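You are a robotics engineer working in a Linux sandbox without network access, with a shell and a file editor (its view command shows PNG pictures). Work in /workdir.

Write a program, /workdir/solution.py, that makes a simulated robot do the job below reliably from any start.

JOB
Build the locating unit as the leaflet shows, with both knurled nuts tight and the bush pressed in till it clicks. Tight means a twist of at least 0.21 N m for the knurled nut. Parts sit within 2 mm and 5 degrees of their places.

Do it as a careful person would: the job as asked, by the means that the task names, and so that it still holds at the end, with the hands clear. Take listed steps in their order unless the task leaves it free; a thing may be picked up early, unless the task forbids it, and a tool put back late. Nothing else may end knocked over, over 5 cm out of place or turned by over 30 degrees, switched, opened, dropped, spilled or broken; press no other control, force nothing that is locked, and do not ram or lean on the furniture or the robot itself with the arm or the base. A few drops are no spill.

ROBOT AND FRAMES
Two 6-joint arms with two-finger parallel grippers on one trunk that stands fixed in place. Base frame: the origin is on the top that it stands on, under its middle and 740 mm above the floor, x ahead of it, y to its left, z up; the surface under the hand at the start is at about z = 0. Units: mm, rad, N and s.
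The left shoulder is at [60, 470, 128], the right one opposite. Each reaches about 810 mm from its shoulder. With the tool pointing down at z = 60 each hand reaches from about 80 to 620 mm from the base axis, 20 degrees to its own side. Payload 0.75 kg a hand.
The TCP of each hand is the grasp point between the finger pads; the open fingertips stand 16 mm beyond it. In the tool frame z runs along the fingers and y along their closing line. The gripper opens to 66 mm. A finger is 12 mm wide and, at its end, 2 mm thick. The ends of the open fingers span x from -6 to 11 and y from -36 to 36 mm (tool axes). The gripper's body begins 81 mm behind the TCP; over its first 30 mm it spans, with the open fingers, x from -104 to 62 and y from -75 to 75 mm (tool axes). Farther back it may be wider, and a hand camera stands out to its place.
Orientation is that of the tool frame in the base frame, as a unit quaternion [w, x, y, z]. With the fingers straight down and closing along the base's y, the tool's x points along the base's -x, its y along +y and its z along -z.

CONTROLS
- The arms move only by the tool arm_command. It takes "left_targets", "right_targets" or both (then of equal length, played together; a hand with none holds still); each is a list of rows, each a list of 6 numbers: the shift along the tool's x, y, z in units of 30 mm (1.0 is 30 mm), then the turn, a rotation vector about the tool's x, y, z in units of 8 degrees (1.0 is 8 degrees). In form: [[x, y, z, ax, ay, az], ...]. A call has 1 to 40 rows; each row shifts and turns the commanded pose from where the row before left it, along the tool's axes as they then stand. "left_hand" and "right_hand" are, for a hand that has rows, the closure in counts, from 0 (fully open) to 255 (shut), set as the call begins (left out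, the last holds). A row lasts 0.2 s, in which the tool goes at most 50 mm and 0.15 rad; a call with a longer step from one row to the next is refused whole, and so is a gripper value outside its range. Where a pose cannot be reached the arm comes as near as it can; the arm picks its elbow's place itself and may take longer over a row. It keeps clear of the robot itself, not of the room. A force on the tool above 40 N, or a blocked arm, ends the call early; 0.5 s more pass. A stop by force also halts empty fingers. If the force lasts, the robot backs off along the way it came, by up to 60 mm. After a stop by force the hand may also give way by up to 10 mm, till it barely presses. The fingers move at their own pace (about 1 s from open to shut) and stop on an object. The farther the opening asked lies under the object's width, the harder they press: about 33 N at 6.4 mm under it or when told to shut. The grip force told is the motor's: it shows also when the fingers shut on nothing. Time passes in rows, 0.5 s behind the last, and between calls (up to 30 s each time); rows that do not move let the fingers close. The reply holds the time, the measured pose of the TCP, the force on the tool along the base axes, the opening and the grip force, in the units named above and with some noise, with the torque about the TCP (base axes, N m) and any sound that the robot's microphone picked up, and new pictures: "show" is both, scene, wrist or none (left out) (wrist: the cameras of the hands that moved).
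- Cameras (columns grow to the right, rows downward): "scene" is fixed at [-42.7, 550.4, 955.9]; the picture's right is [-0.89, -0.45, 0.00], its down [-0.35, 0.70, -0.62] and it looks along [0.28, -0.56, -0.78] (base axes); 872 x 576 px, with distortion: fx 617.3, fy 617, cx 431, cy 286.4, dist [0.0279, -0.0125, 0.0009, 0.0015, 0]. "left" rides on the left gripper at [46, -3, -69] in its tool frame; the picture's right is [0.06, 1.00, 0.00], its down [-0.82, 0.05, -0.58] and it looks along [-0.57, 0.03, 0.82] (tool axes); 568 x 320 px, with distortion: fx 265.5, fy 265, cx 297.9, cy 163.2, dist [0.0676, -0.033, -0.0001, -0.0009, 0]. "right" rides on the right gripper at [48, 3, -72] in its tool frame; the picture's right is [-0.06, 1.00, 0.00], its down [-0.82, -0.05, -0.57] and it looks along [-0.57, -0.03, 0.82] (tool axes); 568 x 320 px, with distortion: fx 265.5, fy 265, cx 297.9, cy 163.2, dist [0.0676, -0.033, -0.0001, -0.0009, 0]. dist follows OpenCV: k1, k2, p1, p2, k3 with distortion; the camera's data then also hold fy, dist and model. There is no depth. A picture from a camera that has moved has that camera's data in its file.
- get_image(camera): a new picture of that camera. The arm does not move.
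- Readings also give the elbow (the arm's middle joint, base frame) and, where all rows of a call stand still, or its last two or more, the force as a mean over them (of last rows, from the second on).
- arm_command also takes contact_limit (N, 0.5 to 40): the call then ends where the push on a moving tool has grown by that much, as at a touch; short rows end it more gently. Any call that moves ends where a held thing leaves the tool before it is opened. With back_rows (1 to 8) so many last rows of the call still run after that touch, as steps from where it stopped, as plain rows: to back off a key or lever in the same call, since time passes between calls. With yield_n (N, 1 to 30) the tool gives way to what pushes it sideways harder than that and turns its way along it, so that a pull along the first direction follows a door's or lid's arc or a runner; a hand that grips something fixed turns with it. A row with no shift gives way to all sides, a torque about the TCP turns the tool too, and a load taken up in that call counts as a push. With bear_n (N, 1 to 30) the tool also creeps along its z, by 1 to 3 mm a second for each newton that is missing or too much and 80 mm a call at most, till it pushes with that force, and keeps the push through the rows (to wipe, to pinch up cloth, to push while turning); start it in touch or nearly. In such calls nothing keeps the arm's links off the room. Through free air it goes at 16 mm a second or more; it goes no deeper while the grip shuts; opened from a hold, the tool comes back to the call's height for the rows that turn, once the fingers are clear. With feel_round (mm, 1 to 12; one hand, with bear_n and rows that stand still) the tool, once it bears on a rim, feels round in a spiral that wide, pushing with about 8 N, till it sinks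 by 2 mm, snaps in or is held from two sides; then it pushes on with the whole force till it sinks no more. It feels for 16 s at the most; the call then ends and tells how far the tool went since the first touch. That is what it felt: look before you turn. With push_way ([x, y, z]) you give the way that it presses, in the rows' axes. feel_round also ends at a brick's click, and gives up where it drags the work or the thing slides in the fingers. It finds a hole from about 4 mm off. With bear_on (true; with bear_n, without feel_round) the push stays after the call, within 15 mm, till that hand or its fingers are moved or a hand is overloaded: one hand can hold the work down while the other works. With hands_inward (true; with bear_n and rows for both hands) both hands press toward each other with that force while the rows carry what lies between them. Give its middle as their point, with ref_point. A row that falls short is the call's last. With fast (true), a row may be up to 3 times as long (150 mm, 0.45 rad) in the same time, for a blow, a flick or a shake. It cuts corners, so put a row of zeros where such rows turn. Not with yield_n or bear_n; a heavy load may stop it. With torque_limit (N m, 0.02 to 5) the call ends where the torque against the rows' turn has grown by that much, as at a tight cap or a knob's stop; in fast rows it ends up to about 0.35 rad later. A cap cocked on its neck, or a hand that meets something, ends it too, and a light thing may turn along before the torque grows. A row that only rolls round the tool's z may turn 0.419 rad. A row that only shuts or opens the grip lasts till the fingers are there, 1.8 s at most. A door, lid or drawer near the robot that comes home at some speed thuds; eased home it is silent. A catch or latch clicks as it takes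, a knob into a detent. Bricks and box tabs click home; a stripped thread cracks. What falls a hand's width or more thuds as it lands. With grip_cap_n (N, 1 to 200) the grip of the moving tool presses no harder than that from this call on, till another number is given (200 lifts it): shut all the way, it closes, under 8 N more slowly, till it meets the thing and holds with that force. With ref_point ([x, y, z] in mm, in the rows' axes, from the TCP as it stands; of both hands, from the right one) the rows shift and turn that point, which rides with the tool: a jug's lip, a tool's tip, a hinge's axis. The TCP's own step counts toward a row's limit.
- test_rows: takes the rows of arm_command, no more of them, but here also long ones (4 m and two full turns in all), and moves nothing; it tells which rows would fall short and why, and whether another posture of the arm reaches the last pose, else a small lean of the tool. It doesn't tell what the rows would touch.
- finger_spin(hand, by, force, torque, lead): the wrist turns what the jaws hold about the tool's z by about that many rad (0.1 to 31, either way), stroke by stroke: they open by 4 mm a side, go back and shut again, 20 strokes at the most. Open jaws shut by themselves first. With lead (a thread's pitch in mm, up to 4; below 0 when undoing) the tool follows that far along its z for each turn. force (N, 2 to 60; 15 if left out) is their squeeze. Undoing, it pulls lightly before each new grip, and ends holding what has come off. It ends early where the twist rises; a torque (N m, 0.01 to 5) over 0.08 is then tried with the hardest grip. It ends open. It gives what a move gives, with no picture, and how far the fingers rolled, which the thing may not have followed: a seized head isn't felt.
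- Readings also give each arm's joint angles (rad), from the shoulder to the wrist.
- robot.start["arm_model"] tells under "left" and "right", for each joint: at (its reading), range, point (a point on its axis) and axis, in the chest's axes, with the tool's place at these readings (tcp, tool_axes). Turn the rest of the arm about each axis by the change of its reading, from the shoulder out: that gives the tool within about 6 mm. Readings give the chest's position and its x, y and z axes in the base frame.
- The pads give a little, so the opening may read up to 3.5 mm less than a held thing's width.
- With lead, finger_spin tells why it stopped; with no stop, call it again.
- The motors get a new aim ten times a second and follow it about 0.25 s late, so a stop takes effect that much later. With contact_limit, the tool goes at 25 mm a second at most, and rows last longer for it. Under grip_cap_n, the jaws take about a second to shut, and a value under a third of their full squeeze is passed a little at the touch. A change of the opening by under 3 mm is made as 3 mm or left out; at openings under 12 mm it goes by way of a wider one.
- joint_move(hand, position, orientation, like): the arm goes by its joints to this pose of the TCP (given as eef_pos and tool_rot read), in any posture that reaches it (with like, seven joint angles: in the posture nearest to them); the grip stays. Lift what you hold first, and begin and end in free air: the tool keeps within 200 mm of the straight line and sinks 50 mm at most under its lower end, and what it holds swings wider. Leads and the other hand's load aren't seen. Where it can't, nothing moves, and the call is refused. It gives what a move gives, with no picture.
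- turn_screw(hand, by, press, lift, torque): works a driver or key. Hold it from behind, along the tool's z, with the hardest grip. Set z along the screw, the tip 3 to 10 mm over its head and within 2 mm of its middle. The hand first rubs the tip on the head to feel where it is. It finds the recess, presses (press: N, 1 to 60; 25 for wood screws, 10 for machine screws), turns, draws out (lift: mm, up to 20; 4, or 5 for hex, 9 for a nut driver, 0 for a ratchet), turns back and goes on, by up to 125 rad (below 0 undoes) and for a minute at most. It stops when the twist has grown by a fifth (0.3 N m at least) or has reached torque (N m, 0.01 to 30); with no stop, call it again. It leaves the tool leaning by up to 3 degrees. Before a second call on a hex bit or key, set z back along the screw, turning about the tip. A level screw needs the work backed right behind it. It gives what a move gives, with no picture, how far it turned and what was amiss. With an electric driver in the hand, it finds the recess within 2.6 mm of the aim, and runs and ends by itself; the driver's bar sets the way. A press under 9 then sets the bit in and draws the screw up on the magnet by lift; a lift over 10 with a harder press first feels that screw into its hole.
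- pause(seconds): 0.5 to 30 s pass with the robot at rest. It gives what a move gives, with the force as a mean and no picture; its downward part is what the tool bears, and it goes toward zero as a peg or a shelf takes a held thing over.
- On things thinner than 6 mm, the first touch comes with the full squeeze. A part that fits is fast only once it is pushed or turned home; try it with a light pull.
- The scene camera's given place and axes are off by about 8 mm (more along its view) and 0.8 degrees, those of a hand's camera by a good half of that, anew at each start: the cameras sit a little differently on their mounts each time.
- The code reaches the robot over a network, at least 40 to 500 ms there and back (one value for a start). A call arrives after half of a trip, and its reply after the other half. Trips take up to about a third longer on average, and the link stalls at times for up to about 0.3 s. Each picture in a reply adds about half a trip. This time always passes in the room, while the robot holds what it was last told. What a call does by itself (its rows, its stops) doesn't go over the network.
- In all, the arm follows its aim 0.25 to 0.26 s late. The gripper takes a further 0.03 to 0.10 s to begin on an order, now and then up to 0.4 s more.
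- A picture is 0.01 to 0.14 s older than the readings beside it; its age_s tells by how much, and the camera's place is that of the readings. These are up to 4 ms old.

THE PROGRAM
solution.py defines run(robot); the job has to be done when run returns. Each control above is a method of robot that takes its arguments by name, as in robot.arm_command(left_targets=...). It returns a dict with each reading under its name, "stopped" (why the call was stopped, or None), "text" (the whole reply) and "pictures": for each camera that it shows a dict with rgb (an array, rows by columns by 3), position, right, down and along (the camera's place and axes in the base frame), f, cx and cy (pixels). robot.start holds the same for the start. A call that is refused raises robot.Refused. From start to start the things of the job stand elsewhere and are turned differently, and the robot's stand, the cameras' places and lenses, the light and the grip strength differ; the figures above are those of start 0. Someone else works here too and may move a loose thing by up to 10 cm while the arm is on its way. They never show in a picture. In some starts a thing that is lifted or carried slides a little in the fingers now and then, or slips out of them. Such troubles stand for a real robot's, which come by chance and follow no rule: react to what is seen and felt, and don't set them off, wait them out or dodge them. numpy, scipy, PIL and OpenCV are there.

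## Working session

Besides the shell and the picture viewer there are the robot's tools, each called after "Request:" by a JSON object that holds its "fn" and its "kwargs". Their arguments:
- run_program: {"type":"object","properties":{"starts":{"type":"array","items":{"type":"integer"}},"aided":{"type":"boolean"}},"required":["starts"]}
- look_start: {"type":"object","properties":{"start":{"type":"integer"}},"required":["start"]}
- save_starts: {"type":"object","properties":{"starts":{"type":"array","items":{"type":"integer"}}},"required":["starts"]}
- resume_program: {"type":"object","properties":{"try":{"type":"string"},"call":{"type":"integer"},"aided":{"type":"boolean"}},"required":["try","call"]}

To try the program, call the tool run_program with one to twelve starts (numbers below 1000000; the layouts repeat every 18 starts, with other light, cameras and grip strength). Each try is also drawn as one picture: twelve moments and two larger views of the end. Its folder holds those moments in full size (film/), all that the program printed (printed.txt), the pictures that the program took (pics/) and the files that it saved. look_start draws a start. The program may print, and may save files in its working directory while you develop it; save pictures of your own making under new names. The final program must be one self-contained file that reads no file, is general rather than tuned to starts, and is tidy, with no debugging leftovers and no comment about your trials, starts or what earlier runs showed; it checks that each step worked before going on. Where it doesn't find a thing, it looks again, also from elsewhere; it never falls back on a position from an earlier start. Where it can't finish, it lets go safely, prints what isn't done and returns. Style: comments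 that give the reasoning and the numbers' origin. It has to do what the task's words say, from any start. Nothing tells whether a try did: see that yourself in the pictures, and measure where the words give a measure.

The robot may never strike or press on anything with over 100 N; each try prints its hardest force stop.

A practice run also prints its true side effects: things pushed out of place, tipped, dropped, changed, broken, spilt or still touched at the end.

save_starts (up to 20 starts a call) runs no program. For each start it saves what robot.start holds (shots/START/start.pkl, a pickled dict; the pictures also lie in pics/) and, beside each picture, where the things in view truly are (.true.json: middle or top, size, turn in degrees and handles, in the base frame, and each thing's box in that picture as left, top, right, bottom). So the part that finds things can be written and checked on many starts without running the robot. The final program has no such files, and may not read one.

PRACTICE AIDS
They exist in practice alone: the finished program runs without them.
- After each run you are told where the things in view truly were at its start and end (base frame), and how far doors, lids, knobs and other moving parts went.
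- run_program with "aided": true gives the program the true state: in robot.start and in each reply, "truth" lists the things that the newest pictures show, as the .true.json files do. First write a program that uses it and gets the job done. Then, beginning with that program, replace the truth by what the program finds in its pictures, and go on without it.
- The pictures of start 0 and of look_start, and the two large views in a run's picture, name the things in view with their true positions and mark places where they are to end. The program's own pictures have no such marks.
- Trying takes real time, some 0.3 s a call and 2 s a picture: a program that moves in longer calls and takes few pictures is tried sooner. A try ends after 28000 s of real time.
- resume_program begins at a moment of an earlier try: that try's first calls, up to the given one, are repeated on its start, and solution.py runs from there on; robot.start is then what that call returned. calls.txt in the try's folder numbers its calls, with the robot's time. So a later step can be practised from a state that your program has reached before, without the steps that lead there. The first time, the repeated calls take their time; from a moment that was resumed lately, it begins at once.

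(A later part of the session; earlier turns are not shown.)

```bash
cd /workdir; sed -n 1,340p src/g_job.py
```

```text
# ---------------------------------------------------------------------------------------------- finding things

WANTED = {kind: 2 if kind in ('nut', 'washer', 'dowel') else 1 for kind in LANDMARKS + PARTS}
# The cells that a hand can reach, leaning by up to 65 degrees; behind the arms' feet the top ends.
REACH = np.min([np.linalg.norm((CELLS - SHOULDER[hand])[..., :2], axis=2) for hand in HANDS], axis=0)
WORK_AREA = (REACH > 120) & (REACH < 700) & (CELLS[..., 0] > np.where(abs(CELLS[..., 1]) < 400, -60, 100))
# The job takes some 400 moves. After this many, trying on is unlikely to help.
MOST_MOVES = 1000


class Bench:
    """Both arms and what is known of the top in front of them."""

    def __init__(self, robot):
        self.world = World()
        self.arms = [Arm(robot, self.world, hand) for hand in HANDS]
        self.last_seen = {}

    @property
    def base(self):
        return self.world.all('base')[0]

    def use(self, arm):
        """One arm works at a time, with the other out of its way."""
        if sum(each.moves for each in self.arms) > MOST_MOVES:
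            raise Stuck('it has taken too long')
        for other in self.arms:
            if other is not arm:
                other.park()
        return arm

    def missing(self, kinds):
        return [kind for kind in kinds if len(self.world.all(kind)) < WANTED[kind]]

    def lose(self, part):
        self.last_seen[part.kind] = part.pose[:3, 3]
        self.world.drop(part)

    def view_from(self, arm, tools):
        """A view from the first of these poses that the arm can get to; or None."""
        for tool in itertools.islice(tools, 3):
            try:
                return self.use(arm).travel(tool, opening=66, look=True)
            except Trouble:
                for each in self.arms:
                    each.regain_track()
        return None

    def views_of(self, place, distance, tilt, turns, leeway=40):
        """Views of a place, taken as they are asked for: one for each turn of the nearer hand, then of the other."""
        for arm in sorted(self.arms, key=lambda arm: np.linalg.norm(SHOULDER[arm.hand] - place) + 0.2 * np.linalg.norm(arm.aim[:3, 3] - place)):
            for turn in turns:
                view = self.view_from(arm, arm.viewpoints(place, distance, tilt, turn, leeway))
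                if view:
                    self.orient(view)
                    yield view

    def orient(self, view):
        """Corrects the arm's errors on the things that stand fast, and gives those that it saw."""
        found = []
        for landmark in self.world.all('base') + self.world.all('board'):
            if match := self.world.track(view, landmark):
                landmark.credit += match.sure and np.linalg.norm(match.pose[:3, 3]) < 420
                found.append(landmark)
        self.world.note_bare_top(view)
        return found

    def discover(self, view, kinds, astray=False):
        for kind in kinds:
            while self.missing([kind]) and (find := self.world.search(view, kind, astray)):
                self.world.enter(kind, *find)
                t, m = self.world.all(kind)[-1], find[0]  # dbg
                print(f'    found {kind} {t.pose[:3, 3].round()} up {t.shape.own[2, 2]:.1f} aslant {find[2] is ASLANT} q {m.quality:.2f} r {m.rims:.2f} c {m.colour:.2f} seen {m.seen:.2f} d {m.pose[2, 3]:.0f}')  # dbg

    def overlook(self):
        """Finds the big things from a height that clears the leaflet, wherever it stands."""
        for (swing, radius), arm in itertools.product(((50, 380), (30, 380), (65, 340), (45, 460), (10, 320), (40, 240)), self.arms[::-1]):
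            if not self.missing(LANDMARKS):
                break
            turn = rot_z(swing * DEG * (1 if arm.hand == 'right' else -1))
            tool = pose(SHOULDER[arm.hand] + turn @ (radius, 0, 210), turn @ rot_y(-12 * DEG) @ DOWN)
            view = self.view_from(arm, [tool])
            if view:
                view = arm.find_fingers(view)
                self.orient(view)
                self.discover(view, LANDMARKS)

    def doubt(self, arm):
        """Makes the filter less sure of itself, as a false fit may have misled it."""
        self.world.fade(arm.joints, 1, np.full(6, 1.2 * DEG))
        for thing in self.world.loose(LANDMARKS):
            self.world.fade(thing, 1, spread(8, 0, 0, 1.5))

    def calibrate(self, arm):
        """Finds the arm's errors from views of the base, or else of the board, and its camera's mount from its fingers."""
        seen = 0
        for landmark in self.world.all('base') + self.world.all('board'):
            for distance, tilt, turn in ((300, 15, 0), (250, 30, -65), (230, 5, -130), (230, 20, 0), (250, 30, 65), (230, 5, 130), (260, 15, -20)):
                view = self.view_from(arm, arm.viewpoints(landmark.pose[:3, 3] + (0, 0, BASE_TOP), distance, tilt, turn, 20))
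                if view and landmark in self.orient(arm.find_fingers(view)):
                    seen += 1
                elif view:
                    self.doubt(arm)
            if seen >= 4:
                return

    def survey(self, kinds, near, turn, astray):
        """Looks where these kinds can be, first near a place, until none is missing or all has been seen."""
        cells = CELLS.reshape(-1, 3)
        fitting = np.any([list(map(bool, self.world.postures(kind, cells[:, :2], astray))) for kind in kinds], axis=0)
        fitting &= self.world.solids().distance(cells + (0, 0, 150)) > 0
        unseen, weight = WORK_AREA & fitting.reshape(WORK_AREA.shape), np.exp(-np.linalg.norm(CELLS - near, axis=2) / 250)
        views = 0
        while self.missing(kinds) and unseen.any() and views < 25:
            farthest = min(450, *map(sight, self.missing(kinds)))
            place = cells[(cv2.GaussianBlur(unseen * weight, (0, 0), 3) * unseen).argmax()]
            unseen &= np.linalg.norm(CELLS - place, axis=2) > 65
            for view in itertools.islice(self.views_of(place + (0, 0, 20), 0.68 * farthest, 20, [turn], 160), 1):
                self.world.review(view)
                self.discover(view, kinds, astray)
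                unseen &= ~self.world.shown(view, farthest)
                views += 1

    def confirm(self, kinds):
        """Looks from other sides at what was seen only once. From afar, a piece of the leaflet can pass for the board."""
        for thing in self.world.loose(kinds):
            distance, tilt, turns = (330, 15, (0, -65)) if thing.kind in LANDMARKS else (210, 30, (70, -70))
            views = self.views_of(apply(thing.pose, thing.shape.skin.mean(0)), distance, tilt, turns)
            while thing.credit == 1 and (view := next(views, None)):
                self.world.review(view)
            if thing.credit == 1 and thing.kind in LANDMARKS:
                self.world.drop(thing)
                for arm in self.arms:
                    self.doubt(arm)

    def find(self, kinds, near, astray=False):
        """Searches in rounds, each from another side; the later ones also take parts that aren't where they are kept."""
        for turn, anywhere in ((0, astray), (80, astray), (-80, True), (140, True)):
            self.survey(kinds, near, turn, anywhere)
            self.confirm(kinds)
            if not self.missing(kinds):
                return

    def prepare(self):
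        """Calibrates both arms and finds everything, so that no hand comes low near something unknown."""
        for arm in self.arms:
            arm.regain_track()
            arm.follow(arm.upright_path(arm.aim, 330))
        self.overlook()
        self.find(['base', 'board'], np.array([300, 0, 0]))
        if self.missing(['base', 'board']):
            raise Stuck('the base plate and the parts board were not both found')
        for arm in self.arms:
            self.calibrate(arm)
        self.find(ON_BOARD, self.world.all('board')[0].pose[:3, 3])
        self.find([kind for kind in PARTS if kind not in ON_BOARD], self.base.pose[:3, 3])


# ---------------------------------------------------------------------------------------------- the job

# How well a part's pose in the hand is known before a picture of it.
IN_HAND = np.array([0.8, 0.4, 0.8, 0.6 * DEG, 0.8 * DEG, 0.6 * DEG])
# A nut starts on the thread 9 mm over its seat and goes down by 1.5 mm a turn. By the count of its turns it meets the
# washer with 0.2 to 0.4 mm to go; LAST_TURN leaves a margin on that.
THREAD, PITCH, LAST_TURN = 9.0, 1.5, 1.1
# Twists as read, which is with some 0.06 N m of friction. Over SEATED the nut bears on its washer. It is turned to the
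# higher of TIGHT; the lower, still well over the 0.21 N m asked, will do where the fingers slip first.
SEATED, TIGHT = 0.16, (0.33, 0.38)
# The fingers open this wide round a nut, so as not to turn it back, though the hand wanders by some mm as it rolls.
ROUND_NUT = 50


class Step:
    """A part's seat in the base's frame, and the heights of its underside where it first and last can catch."""

    def __init__(self, kind, y, seat, entry, snag=None):
        self.kind, self.entry, self.part, self.done = kind, entry, None, False
        self.seat = pose((0, y, seat), rot_z(np.pi / 2))
        # A held part's height is known to some 3 mm; halfway down from its last snag it is surely past it.
        self.inside = seat + np.clip(((snag or entry) - seat) / 2, 3.5, 8)
        # How low it is carried. A nut stops on its thread; the bush would roll out of the grip under a long push.
        self.last = {'nut': entry - 3.5, 'bush': entry - 8}.get(kind, seat - 1.5)
        self.rise = 0.0    # of a nut: how far it has yet to go


def leaflet_steps(side):
    """The leaflet's order; the green shim is spare. Of each pair, the one on the given side comes first."""
    plates = (('riser', 24), ('blue shim', 54), ('red shim', 59), ('retainer', 62))
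    return ([Step('dowel', y * DOWEL_Y, 4, BASE_TOP) for y in (side, -side)]
            + [Step(kind, 0, seat, STUD_TOP, 69) for kind, seat in plates]
            + [Step('washer', y * STUD_Y, 76, STUD_TOP) for y in (side, -side)]
            + [Step('nut', y * STUD_Y, 80, STUD_TOP) for y in (side, -side)]
            + [Step('bush', 0, 63, 76), Step('ring', 0, 80, 80), Step('pin', 0, 65, 92, 80)])


class Job(Bench):
    def __init__(self, robot):
        super().__init__(robot)
        self.steps = leaflet_steps(1)

    def prepare(self):
        """Pairs are begun on the side away from the parts board, so that no part is carried over its twin."""
        super().prepare()
        self.steps = leaflet_steps(1 if apply(inverse(self.base.pose), self.world.all('board')[0].pose[:3, 3])[1] < 0 else -1)

    def fitted(self, kind):
        return next(step.part for step in self.steps if step.kind == kind)

    def seat(self, step):
        """Where a part belongs. The last three line up with the retainer, which has some play on the dowels."""
        shift = self.fitted('retainer').local[:2, 3] if step.kind in ('bush', 'ring', 'pin') else (0, 0)
        return self.base.pose @ pose((*shift, 0)) @ step.seat

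    def orient_on_unit(self, view):
        for thing in [self.base] + [step.part for step in self.steps if step.done][-4:]:
            self.world.track(view, thing)

    # ---- taking and setting down

    def close_look(self, arm, part, hold, distance, opening):
        """A pose over a hold. A camera that leans low would look past the part from there, so it backs off instead."""
        tool = part.pose @ hold
        up = min(distance, 15 / max(-tool[2, 0], 0.01))
        behind = raised(tool, up) @ pose((0, 0, up - distance))
        fits = ease(arm.hand, arm.reading_for(behind)) > 0 and arm.room(behind, opening, self.world.solids(without=[part])) > 5
        return arm.within_reach(behind if fits else raised(tool, distance))

    def take(self, part, plan):
        """Picks a part up, with two close looks at it on the way, as someone may have moved it."""
        arm, grip = self.use(plan.arm), plan.grip
        frame = part.shape.own @ pose(rotation=rot_z(plan.take_turn))
        hold = frame @ grip.tool(plan.lean)
        arm.tried.append(part.pose @ hold)
        for distance in (90, 40):
            target = self.close_look(arm, part, hold, distance, grip.opening)
            view = arm.travel(target, opening=grip.opening, look=True) if distance == 90 else arm.approach(target, look=True)
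            self.world.fade(part, 1, spread(1, 0, 0, 1))
            if self.world.turned_over(view, part):
                raise Trouble('it is upside down')
            if not self.world.track(view, part) and self.world.in_sight(view, part):
                self.lose(part)
                raise Trouble('it is not where it was')
        arm.learn()
        arm.approach(raised(part.pose @ hold, 25), beyond=17)
        arm.learn()
        arm.glide(part.pose @ hold)
        arm.follow([], opening=0)
        arm.follow([])
        arm.grip = grip
        if not arm.holding:
            self.lose(part)
            arm.follow([], opening=min(max(arm.width + 8, grip.opening), 66))
            raise Trouble('the fingers have not closed on it')
        # The fingers have centred the part and squared it to themselves; along them it is where it was.
        meant = inverse(grip.tool(plan.lean))
        slip = between(meant, inverse(arm.tool.pose) @ part.pose @ frame) * (1, 0, 1, 0, 1, 0)
        self.world.put(part, moved(meant, slip), np.zeros(6), arm.tool)
        self.world.fade(part, 1, IN_HAND, grip.pinch)
        arm.held, arm.bias, part.shape = part, np.zeros(6), SHAPES[part.kind]
        arm.glide(raised(arm.aim, 25))
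        self.check_hold(arm, arm.glide(arm.within_reach(raised(arm.aim, 20)), 8, look=True))

    def check_hold(self, arm, view):
        if not arm.holding:
            raise Trouble('it has slipped out')
        self.world.track_held(arm.mask(view, outline_only=True), arm.held, arm.grip.pinch)

    @staticmethod
    def tool_for(arm, place):
        """The tool's pose that brings the held part to a place."""
        return place @ inverse(arm.held.local)

    def set_down(self, arm, place):
        """Puts the held part on the top. One that is laid on its side may roll, so it has to be found again."""
        part = arm.held
        self.check_hold(arm, arm.travel(arm.within_reach(raised(self.tool_for(arm, place), 30)), look=True))
        arm.approach(raised(self.tool_for(arm, place), 8))
        arm.learn()
        arm.glide(raised(self.tool_for(arm, place), -1.5), 2)
        arm.follow([], opening=arm.grip.width + 12)
        arm.held = None
        self.world.put(part, pose((*part.pose[:2, 3], 0), rot_z(heading(part.pose[:3, 0]))), spread(2, 0.3, 0.2, 3))
        if place[2, 2] < 0.9:
            self.lose(part)
        arm.glide(arm.within_reach(raised(arm.aim, 40)), 6)

    def put_aside(self, arm):
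        """Sets the held part down on a free spot, upright if the hand can do that."""
        part, solids = arm.held, self.world.solids(without=[arm.held])
        ways = [shape.own @ pose(rotation=rot_z(turn)) for shape in [part.shape] + TOPPLED.get(part.kind, []) for turn in (0, np.pi)]
        turns = heading(part.pose[:3, 0]) + np.array([0, 30, -30, 60, -60, 90]) * DEG
        for way, spot, turn in itertools.product(ways, free_spots(self.world, part, arm.aim[:3, 3])[:150], turns):
            place = pose(spot, rot_z(turn)) @ way
            tool = self.tool_for(arm, place)
            if (min(ease(arm.hand, arm.reading_for(raised(tool, up))) for up in (0, 45)) > 0.1
                    and arm.room(raised(tool, 5), arm.width + PLAY, solids) > 1):
                return self.set_down(arm, place)
        raise Trouble(f'there is no room to set the {part.kind} down')

    @staticmethod
    def withdraw(arm, opening, **options):
        """Opens the hand and lifts it into free air."""
        if opening:
            arm.follow([], opening=opening)
        view = arm.glide(arm.within_reach(raised(arm.aim, 35)), 5, **options)
        arm.regain_track()
        return view

    # ---- putting a part in

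    def watch(self, arm, view):
        """Measures the held part and the unit in one view."""
        self.check_hold(arm, view)
        self.orient_on_unit(view)

    def mouth(self, step):
        """How far beside its seat a part has to enter. The pin first passes the ring, which lies loose on the bush."""
        return (self.fitted('ring').pose - self.seat(step))[:2, 3] if step.kind == 'pin' else np.zeros(2)

    def doubt_ring(self, step):
        """A pin that has been tried, or has fallen, may have pushed the ring."""
        if step.kind == 'pin':
            self.world.fade(self.fitted('ring'), 1, spread(2, 0, 0, 0))

    def insert(self, arm, step, turn):
        """Lines the held part up over its seat and lowers it in; each new try feels farther around."""
        part, planned, level = arm.held, arm.held.local, step.seat[2, 3]

        def seat(height, aside=(0, 0)):
            return self.tool_for(arm, pose((*aside, height - level)) @ self.seat(step) @ pose(rotation=rot_z(turn)))

        self.watch(arm, arm.travel(arm.within_reach(seat(step.entry + 35)), look=True))
        arm.learn()
        # The first stroke down may end up to 11 mm low, so it is made with room to spare.
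        self.watch(arm, arm.approach(seat(step.entry + 12), look=True))
        arm.learn()
        arm.tried.append(seat(level))
        for radius in (1.5, 2.5, 2.5, 4):
            # Each move ends about a millimetre off by chance; the chamfers take up to 1.5 mm.
            for allowed in (0.7, 0.9, 1.1, 1.3, 1.5):
```

```bash
cd /workdir; sed -n 340,680p src/g_job.py
```

```text
            for allowed in (0.7, 0.9, 1.1, 1.3, 1.5):
                if abs(between(planned, part.local)[4]) > 25 * DEG:
                    raise Trouble('it has swung round in the fingers')
                self.watch(arm, arm.approach(seat(step.entry + 5, self.mouth(step)), look=True))
                arm.learn()
                miss = between(seat(step.entry + 5, self.mouth(step)) @ part.local, part.pose)
                print(f'    over the seat, off by {miss[:3].round(2)} mm {(miss[3:] / DEG).round(2)} deg', self.mouth(step).round(1))  # dbg
                if np.linalg.norm(miss[:2]) < allowed and np.linalg.norm(miss[3:]) < 1.5 * DEG:
                    break
            # The part is let go a little early where the fingers would meet the unit.
            solids, last = self.world.solids(without=[part]), step.last
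            while arm.room(seat(last), arm.width + 1, solids) < 0.8 and last < step.entry:
                last += 0.5
            self.lower(arm, step, seat, last, radius)
            self.doubt_ring(step)
            self.watch(arm, arm.look())
            miss = between(self.seat(step) @ pose(rotation=rot_z(turn)), part.pose)
            print(f'    end: part at {miss.round(3)}')  # dbg
            # Nothing guides the ring; any other part that is this low is on its stud or in its hole.
            low = miss[2] + level < (step.entry - 3.5 if step.kind == 'bush' else max(last + 5, step.inside))
            if low and np.linalg.norm(miss[:2]) < (1.5 if step.kind == 'ring' else radius + 2):
                return
            arm.glide(raised(arm.aim, max(step.entry + 12 - (arm.aim @ part.local)[2, 3], 8)))
        raise Trouble('it does not go in')

    def lower(self, arm, step, seat, last, radius):
        """Lowers the held part in stages to a last height, or as far as it will go."""
        part, mouth = arm.held, self.mouth(step)
        aside = mouth

        def caught(lag=3.5):
            """The arm is soft, so a part that catches shows as the hand staying behind."""
            return part.pose[2, 3] > max(height + lag, step.inside)

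        # A slender part swings in the fingers under a push on its foot, so its stages are short.
        for height in [*np.arange(step.entry - 5, last + 2, -5 if step.kind in SLENDER else -10), last]:
            arm.glide(seat(height, aside))
            print(f'    lowered to {height:.1f}, lag {part.pose[2, 3] - height:.2f}, off {between(seat(height, aside) @ part.local, part.pose)[:2].round(2)}', arm.reply[arm.hand + '_contact_force'])  # dbg
            # The bush has so little play that it catches every other time, and too near this height to tell.
            if step.kind == 'bush' and height > step.last:
                self.wiggle(arm, 1.3)
                print(f'    wiggled anyway, lag {part.pose[2, 3] - height:.2f}')  # dbg
            # Nor may a slender part be dragged about.
            for size in () if step.kind in SLENDER else (1.5, 2.5):
                if caught():
                    self.wiggle(arm, size)
                    print(f'    wiggled, lag {part.pose[2, 3] - height:.2f}')  # dbg
            # Failing that, it is lifted and tried at places around.
            for place in [aside + radius * np.array([np.cos(a), np.sin(a)]) for a in np.array([0, 3, 1, 4, 2, 5]) * np.pi / 3]:
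                if caught() and step.kind in SLENDER:
                    # Once it is aslant, each further push would swing it more.
                    self.check_hold(arm, arm.look())
                    if part.pose[2, 2] < np.cos(4 * DEG):
                        return
                if caught():
                    aside, clear = place, part.pose[2, 3] + 4
                    arm.follow(arm.line(arm.aim, raised(arm.aim, clear - height), 4) + arm.line(seat(clear + 1, aside), seat(height, aside), 3))
                    print(f'    pecked at {aside.round(1)}, lag {part.pose[2, 3] - height:.2f}')  # dbg
            if caught(5):
                return
            if mouth.any():
                aside, mouth = aside - mouth, np.zeros(2)
                arm.glide(seat(height - 2, aside))

    @staticmethod
    def wiggle(arm, radius):
        """Circles the tool while it bears lightly, so that the part's chamfer finds the hole."""
        centre = arm.aim
        poses = [pose(radius * np.array([np.cos(a), np.sin(a), 0])) @ centre for a in np.arange(9) * np.pi / 4]
        arm.follow([arm.reading_for(each) for each in poses + [centre]])

    def leave_on_unit(self, arm, step):
        step.part, arm.held = arm.held, None
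        step.rise = THREAD if step.kind == 'nut' else 0.0
        self.world.put(step.part, raised(step.seat, step.rise), spread(0.5, 1, 1, 0.5), self.base)

    def rise_of(self, step, view):
        """How high a part sits over its seat: 0 once a view shows it down, and None if it isn't there at all."""
        part, depth, hanging = step.part, step.entry - step.seat[2, 3], []
        ways = [(raised(step.seat, rise), spread(0.6, 3, 2, 0.7), 0.1 * (rise == 0)) for rise in np.arange(0, depth + 6, 6)]
        if step.kind == 'bush':
            # It may also lie cocked in the mouth of its hole, with its middle 4 mm over that.
            ways += [(pose((0, 0, step.entry + 4), rot_z(way) @ rot_y(tilt * DEG) @ rot_z(np.pi / 2 - way)) @ pose((0, 0, -8.5)), spread(2, 2, 8, 1), -0.05)
                     for tilt in (18, 36) for way in np.arange(8) * np.pi / 4]
        for view in itertools.chain([view] if view else [], self.views_of(self.seat(step)[:3, 3] + (0, 0, depth / 2), 175, 35, (60, -60))):
            self.orient_on_unit(view)
            found = []
            for local, deviations, favour in ways:
                self.world.put(part, local, deviations, self.base)
                match = self.world.match(view, part)
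                if match.convincing:
                    found.append((match.merit + favour, view.camera.pose @ match.pose))
            if found:
                where = max(found, key=lambda entry: entry[0])[1]
                miss = between(self.seat(step), where)
                print('    seated at', miss[:3].round(2), (miss[3:] / DEG).round(1))  # dbg
                # One view tells the height to some 2 mm, while a part that has caught hangs 6 mm high or more.
                # The bush only has to stand straight in its hole, as it is yet to be pressed.
                if miss[2] < (7.5 if step.kind == 'bush' else 4) and np.linalg.norm(miss[3:5]) < 4 * DEG:
                    self.world.put(part, step.seat, spread(1 if step.kind == 'ring' else 0.4, 1.5 if step.kind == 'bush' else 0.2, 1 if step.kind == 'dowel' else 0.3, 0.5), self.base)
                    self.world.track(view, part)
                    return 0.0
                hanging.append(inverse(self.base.pose) @ where)
            else:  # dbg
                print('    not seen on its seat')  # dbg
            if len(hanging) == 2:
                self.world.put(part, hanging[1], spread(1, 2, 2, 1), self.base)
                return max(hanging[1][2, 3] - step.seat[2, 3], 4)
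        self.world.put(part, step.seat, spread(0.5, 1, 1, 0.5), self.base)
        return None

    def check_seat(self, step, view=None, allowed=0.0):
        """Makes sure that a part has gone down. One that hangs too high counts as loose again."""
        part, rise = step.part, self.rise_of(step, view)
        if rise is not None and rise <= allowed:
            return rise
        step.part = None
        if rise is None:
            self.lose(part)
            raise Trouble('it is not on its seat')
        self.world.put(part, part.pose, spread(1, 2, 2, 1))
        raise Trouble('it has not gone down')

    # ---- work on a part that is in

    def best_tool(self, step, hold, roll):
        """An arm and its pose for work on a seated part, given the tool's pose on it."""
        solids, options = self.world.solids(without=[step.part]), []
        leans = [0] if step.kind == 'nut' else np.arange(0, 31, 3) * DEG
        for arm, lean, turn in itertools.product(self.arms, leans, np.arange(0, 360, 10) * DEG):
            out = heading(self.seat(step)[:2, 3] - SHOULDER[arm.hand][:2])
            tool = pose(self.seat(step)[:3, 3], rot_z(out) @ rot_y(-lean) @ rot_z(turn)) @ hold
            readings = np.array([arm.reading_for(raised(tool, up)) for up in (0, 26)])
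            margin = ease(arm.hand, readings).min()
            if margin > 0:
                away = np.linalg.norm(arm.aim[:3, 3] - tool[:3, 3]) > 150
                cost = lean / (3 * DEG) + abs(readings[0, 5] - roll) + 2 * away + 4 * max(0, 0.25 - margin)
                options.append((cost + 15 * max(0, BENT + 0.1 - readings[0, 2]), arm, tool))
        for _, arm, tool in sorted(options, key=lambda option: option[0]):
            if arm.room(raised(tool, 3), ROUND_NUT if step.kind == 'nut' else 19, solids) > 2:
                return self.use(arm), tool
        raise Trouble('no hand reaches it on the unit')

    @staticmethod
    def come_over(arm, tool, opening):
        """Brings the open hand down on a pose, from wherever it is."""
        if np.linalg.norm(arm.aim[:2, 3] - tool[:2, 3]) > 6 or abs(arm.reading_for(tool) - arm.goal).max() > 0.4:
            arm.travel(arm.within_reach(raised(tool, 35)), opening=opening)
        arm.approach(raised(tool, 5), opening=opening)
        arm.learn()

    @staticmethod
    def spin(arm, step):
        """One stroke on a nut, with the full grip, as it works its way out of a light one. Tells whether it is tight."""
        start, free = arm.joints.reading[5], (step.rise - LAST_TURN) * 2 * np.pi / PITCH
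        if free > 0.3:
            with suppress(Trouble):
                arm.roll(min(start + free, STROKE), wait=2, opening=0, torque_limit=0.15)
        else:
            arm.follow([], opening=0)
        # On the washer the twist grows by 1 N m a radian, and from about 0.4 N m on the fingers roll off the nut.
        # A stop on torque comes too late for that, so the twist is read after each small turn.
        twists, bearing = [0, arm.twist], 0
        while arm.goal[5] < STROKE + (0.1 if bearing else -0.01) and bearing < 7 and np.mean(twists[-2:]) < TIGHT[1]:
            if arm.width < GRIPS['nut'][0] - 3.5:
                break
            arm.roll(arm.goal[5] + (0.05 if bearing or twists[-1] > SEATED else 0.14), wait=0)
            twists.append(arm.twist)
            bearing += bearing > 0 or np.mean(twists[-2:]) > SEATED + 0.06
            print(f'    twist {arm.twist:.2f} q6 {arm.joints.reading[5]:.3f} w {arm.width}')  # dbg
        turned = (arm.joints.reading[5] - start) / (2 * np.pi)
        step.rise = 0 if max(twists) > SEATED + 0.06 else max(step.rise - turned * PITCH, 0)
        print(f'    spun: twist {arm.twist:.2f} q6 {arm.joints.reading[5]:.2f} w {arm.width} rise {step.rise:.2f}')  # dbg
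        if arm.width < GRIPS['nut'][0] - 6:
            raise Trouble('the fingers have lost it')
        return np.convolve(twists, (0.5, 0.5)).max() > TIGHT[0]

    def regrip(self, arm, step):
        """Opens on a nut, rolls back and looks at it. Tells whether the hand is still well placed for a stroke."""
        arm.relax(self.seat(step) @ self.nut_hold(step))
        view = arm.roll(-STROKE, wait=3, opening=ROUND_NUT, look=True)
        arm.learn()
        self.orient_on_unit(view)
        self.world.put(step.part, raised(step.seat, step.rise), spread(0.4, 2.5, 0.7, 0.5), self.base)
        # A nut that is plainly higher than its turns suggest has been late to take on the thread.
        found = self.world.match(view, step.part).convincing  # dbg
        if self.world.track(view, step.part) and between(step.seat, step.part.local)[2] > step.rise + 3:
            step.rise = between(step.seat, step.part.local)[2] - 2
        miss = between(arm.tool.pose, self.seat(step) @ self.nut_hold(step))
        print(f'    stroke: found {found} nut at {between(step.seat, step.part.local).round(2)} tool miss {miss[:3].round(1)}')  # dbg
        return np.linalg.norm(miss[:2]) < 5 and abs(miss[2]) < 4.5

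    @staticmethod
    def nut_hold(step):
        """The fingertips end 4 mm over the nut's foot, so that the pads cover its knurl."""
        return pose((0, 0, step.rise + 20), DOWN)

    def tighten(self, step, arm):
        """Screws a nut down, stroke by stroke; an arm that has just put it on makes the first."""
        for _ in range(14):
            if not arm:
                arm, tool = self.best_tool(step, self.nut_hold(step), -STROKE)
                self.come_over(arm, tool, ROUND_NUT)
                arm.glide(tool)
                arm.relax(tool)
            if self.spin(arm, step):
                # The twist has shown that it is there, whether or not a view does.
                if self.rise_of(step, self.withdraw(arm, ROUND_NUT, look=True)):
                    raise Trouble('it has got tight over its seat')
                return
            if not arm.on_track:
                self.withdraw(arm, ROUND_NUT)
                arm = None
            elif not self.regrip(arm, step):
                arm = None
        raise Trouble('it does not get tight')

    @property
    def clicked(self):
        return any(sound in arm.heard for arm in self.arms for sound in ('snap', 'click'))

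    def press(self, step):
        """Presses on the bush's flange with the tips of the fingers until it snaps in, which takes some 26 N."""
        # Each 3 mm past the touch add some 4 N. Should friction in the reading bring the robot's force stop too
        # early, longer strides carry a little past it.
        for stride in (3, 9, 18):
            if self.clicked:
                return
            arm, tool = self.best_tool(step, pose((0, 0, 17), DOWN) @ pose((-3, 0, -15.5)), 0)
            self.come_over(arm, raised(tool, 6), 19.5)
            with suppress(Trouble):
                for depth in range(0, 40, stride):
                    arm.glide(raised(tool, -depth), stride / 2 if depth else 2)
                    print('    press', depth, (arm.tool.pose[:3, 3] - tool[:3, 3]).round(2), arm.reply[arm.hand + '_contact_force'], arm.heard)  # dbg
                    if self.clicked:
                        break
                arm.glide(raised(tool, 10), 5)
            self.withdraw(arm, None)
        if not self.clicked:
            raise Trouble('it has not clicked')

    # ---- the steps

    def fetch(self, step):
        """Brings a part to its seat and gives the arm that holds it there; or None if it was set down on the way."""
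        if self.missing([step.kind]):
            self.find([step.kind], self.last_seen.get(step.kind, self.base.pose[:3, 3]), astray=True)
        if not self.world.loose([step.kind]):
            raise Stuck(f'a {step.kind} was not found')
        place, depth = self.seat(step), step.entry - step.seat[2, 3]
        # Where a dropped part leaves the fingers no room, they may graze what is beside it; the arm is soft.
        for least_room in (3, 0, -3):
            plans = {part: plan_for(self.world, self.arms, part, place, depth, least_room) for part in self.world.loose([step.kind])}
            # One that has fallen on the base comes first, as it would be in its twin's way.
            part, plan = min(plans.items(), key=lambda entry: entry[1].cost + 50 * (np.linalg.norm((entry[0].pose - self.base.pose)[:2, 3]) > 90))
            if plan.arm:
                break
        else:
            self.lose(part)
            raise Trouble('no hand can take it as it seems to lie')
        print(f'  {step.kind}: {plan.arm.hand} arm, lean {plan.lean / DEG:.0f}, cost {plan.cost:.1f}, shift {plan.grip.pinch[0, 3]}', '' if plan.place is place else 'by way of the top')  # dbg
        self.take(part, plan)
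        if plan.place is not place:
            return self.set_down(plan.arm, plan.place @ pose(rotation=rot_z(plan.put_turn)))
        self.insert(plan.arm, step, plan.put_turn)
        self.leave_on_unit(plan.arm, step)
        return plan.arm

    def finish(self, step, arm):
        """Checks a part that has been put in, and tightens or presses it. The arm, if any, still holds it."""
        if step.kind == 'nut':
            if not arm:
                step.rise = max(self.check_seat(step, allowed=THREAD + 3) - 2, 0)
            self.tighten(step, arm)
        else:
            self.check_seat(step, arm and self.withdraw(arm, arm.grip.width + 12, look=True))
        if step.kind == 'bush':
            self.press(step)
        step.done = True

    def recover(self, step=None):
        """After trouble, brings each hand into free air with nothing in it."""
        for arm in self.arms:
            if arm.held and not arm.holding:
                # What slips out over its seat may well have dropped into it.
                if step and np.linalg.norm((arm.held.pose - self.seat(step))[:2, 3]) < 8:
                    self.leave_on_unit(arm, step)
                else:
                    self.lose(arm.held)
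                    arm.held = None
            if arm.aim[2, 3] < 160 or not arm.on_track:
                self.withdraw(arm, None if arm.held else min(arm.width + 10, 66))
            if arm.held:
                self.put_aside(arm)

    def do(self, step):
        troubled = False
        for arm in self.arms:
            arm.tried = []
        for _ in range(16):
            try:
                if troubled:
                    self.recover(step)
                troubled = False
                arm = None if step.part else self.fetch(step)
                if step.part:
                    return self.finish(step, arm)
            except Trouble as trouble:
                print(f'{step.kind}: {trouble}')
                self.doubt_ring(step)
                troubled = True
        raise Stuck(f'the {step.kind} could not be fitted')

    def leave(self):
        """Sets down what is held and takes both hands out of the way."""
        for _ in range(3):
            try:
                self.recover()
                for arm in self.arms:
                    arm.park()
                return
            except Trouble as trouble:
                print(f'Clearing the hands: {trouble}')


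def run(robot):
    cv2.setNumThreads(1)    # the pictures are small, and the world goes on for as long as any thread computes
    job = Job(robot)
    try:
        job.prepare()
        for step in job.steps:
            job.do(step)
        print('The locating unit is built.')
    except (Trouble, Stuck) as reason:
        print(f'Stopped, as {reason}. Not done:', ', '.join(step.kind for step in job.steps if not step.done))
    job.leave()
```

```bash
cd /workdir; export OMP_NUM_THREADS=1 OPENBLAS_NUM_THREADS=1; export PYTHONPATH=$PYTHONPATH:/workdir/dev; time python dev/mkdata.py 022 68 2>&1 | tail -5; cat dev/ds.py; cat tmp/ly.py; grep -n "bush" runs/022_start68/verbose.txt | tail -40
```

```text
68 a bush was not found 485
68 220
"""dataset of views: for e in entries(run,start): W,arm,view=open_entry(e)"""
import sys,pickle,types,glob; sys.path.insert(0,'/workdir/dev')
import S, numpy as np, cv2
from dbg import *
cv2.setNumThreads(1)
def sets(pat='*'): return sorted(glob.glob(f'/workdir/data/{pat}.pkl'),key=lambda p:[int(x) for x in p.split('/')[-1][:-4].split('_')])
def entries(path): return pickle.load(open(path,'rb'))
def name(path): return path.split('/')[-1][:-4]
def open_entry(e):
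    s=pickle.loads(e['before']); W=s['world']
    for t in W.things: t.shape=S.SHAPES.get(t.kind,S.Shape()) if t.shape is None else S.KEPT['dowel','board'][0] if t.shape=='kept' else (lambda sh:S.ON_WOOD.get(sh,sh) if t.pose[2,3]<10 else sh)(S.TOPPLED[t.kind][t.shape])
    for k,v in S.World().__dict__.items(): W.__dict__.setdefault(k,v)
    for t in W.things:
        for k,v in S.Thing().__dict__.items(): t.__dict__.setdefault(k,v)
    arm=types.SimpleNamespace(**s['arms'][e['hand']])
    view=W.view(dict(e['pic'],rgb=cv2.imdecode(e['pic']['rgb'],1)),arm.camera); view=view.without_fingers(S.inverse(arm.camera.local),arm.width)
    return W,arm,view
def true_of(e,kind):
    return [t for t in e['truth'] or [] if t['name']==NAMES.get(kind,kind)]
def true_pose(t): return S.pose((*t['centre'][:2],t['foot_top_z'][0]),S.rot_z(t['yaw']*S.DEG))
import ds,S,sys,numpy as np
for path in [p for a in sys.argv[1:] for p in ds.sets(a)]:
    for e in ds.entries(path):
        if not any(t['tilt']>80 for t in ds.true_of(e,'dowel')): continue
        W,arm,v=ds.open_entry(e)
        parts=[t for t in W.loose(['dowel']) if isinstance(t.shape,S.Toppled)]
        if not parts: continue
        for l in W.all('base')+W.all('board'): W.track(v,l)
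        for p in parts:
            d=min(np.linalg.norm(np.array(t['centre'][:2])-p.pose[:2,3]) for t in ds.true_of(e,'dowel'))
            if 'take' in e['phase']: W.fade(p,1,S.spread(1,0,0,1))
            a,b=W.match(v,p,S.TOPPLED['dowel'][0]),W.match(v,p,S.ON_WOOD[S.TOPPLED['dowel'][0]])
            if a.seen>.3: print(ds.name(path),e['n'],e['phase'][-14:],'z%.0f'%p.pose[2,3],'true' if d<20 else 'FALSE','d %.0f seen %.2f plain q %.2f r %.2f s %.1f | hue q %.2f r %.2f s %.1f'%(a.pose[2,3],a.seen,a.quality,a.rims,a.strain,b.quality,b.rims,b.strain))
5:[34 168s]     found bush [ 302. -271.   22.] up 1.0 aslant False q 1.00 r 1.00 c 1.00 seen 1.00 d 189
18:[52 262s]   base@246,50,-1 | wall@246,50,-1 | leaflet -13,5,0 | board 9,1,-0 | nut 8,1,-0 | bush 8,0,0 | washer 9,1,0 | dowel 8,1,0 | dowel 9,1,0 | washer 9,0,-0 | nut 7,1,0 | retainer 7,1,-0 | ring 7,-1,0 | pin 6,-1,0 | riser 5,1,-0 | blue shim 4,2,-0 | green shim 4,1,0 | red shim 3,0,0 MISSING []
214:[340 993s] == checkpoint bush
215:[340 993s]   bush: right arm, lean -5, cost 1.9, shift 0.0 
217:[349 1019s] bush: the right arm was stopped: stopped in row 24 (right hand): the held thing left the tool; the commanded pose is now the measured one
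220:[354 1036s] bush: it has not gone down
221:[356 1040s]   bush: left arm, lean -25, cost 3.4, shift 0.0 
222:[358 1054s] bush: it is not where it was
223:[359 1060s]     found bush [284.  22.  23.] up -1.0 aslant False q 0.72 r 0.74 c 0.47 seen 0.46 d 232
224:[361 1073s]   bush: left arm, lean -45, cost 13.3, shift 0.0 by way of the top
225:[393 1249s]     found bush [560. 530.   0.] up 0.2 aslant False q 0.68 r 0.69 c 1.00 seen 1.00 d 315
226:[394 1255s]     missed bush [560. 530.   0.] q 0.22 seen 1.00 credit 0
227:[432 1519s]     found bush [363. 187.  -0.] up 0.2 aslant False q 0.74 r 0.69 c 0.86 seen 1.00 d 317
228:[433 1529s]     missed bush [363. 187.  -0.] q 0.71 seen 1.00 credit 0
229:[485 1894s] STOPPED a bush was not found
real	4m56.652s
user	4m52.259s
sys	0m2.312s
```

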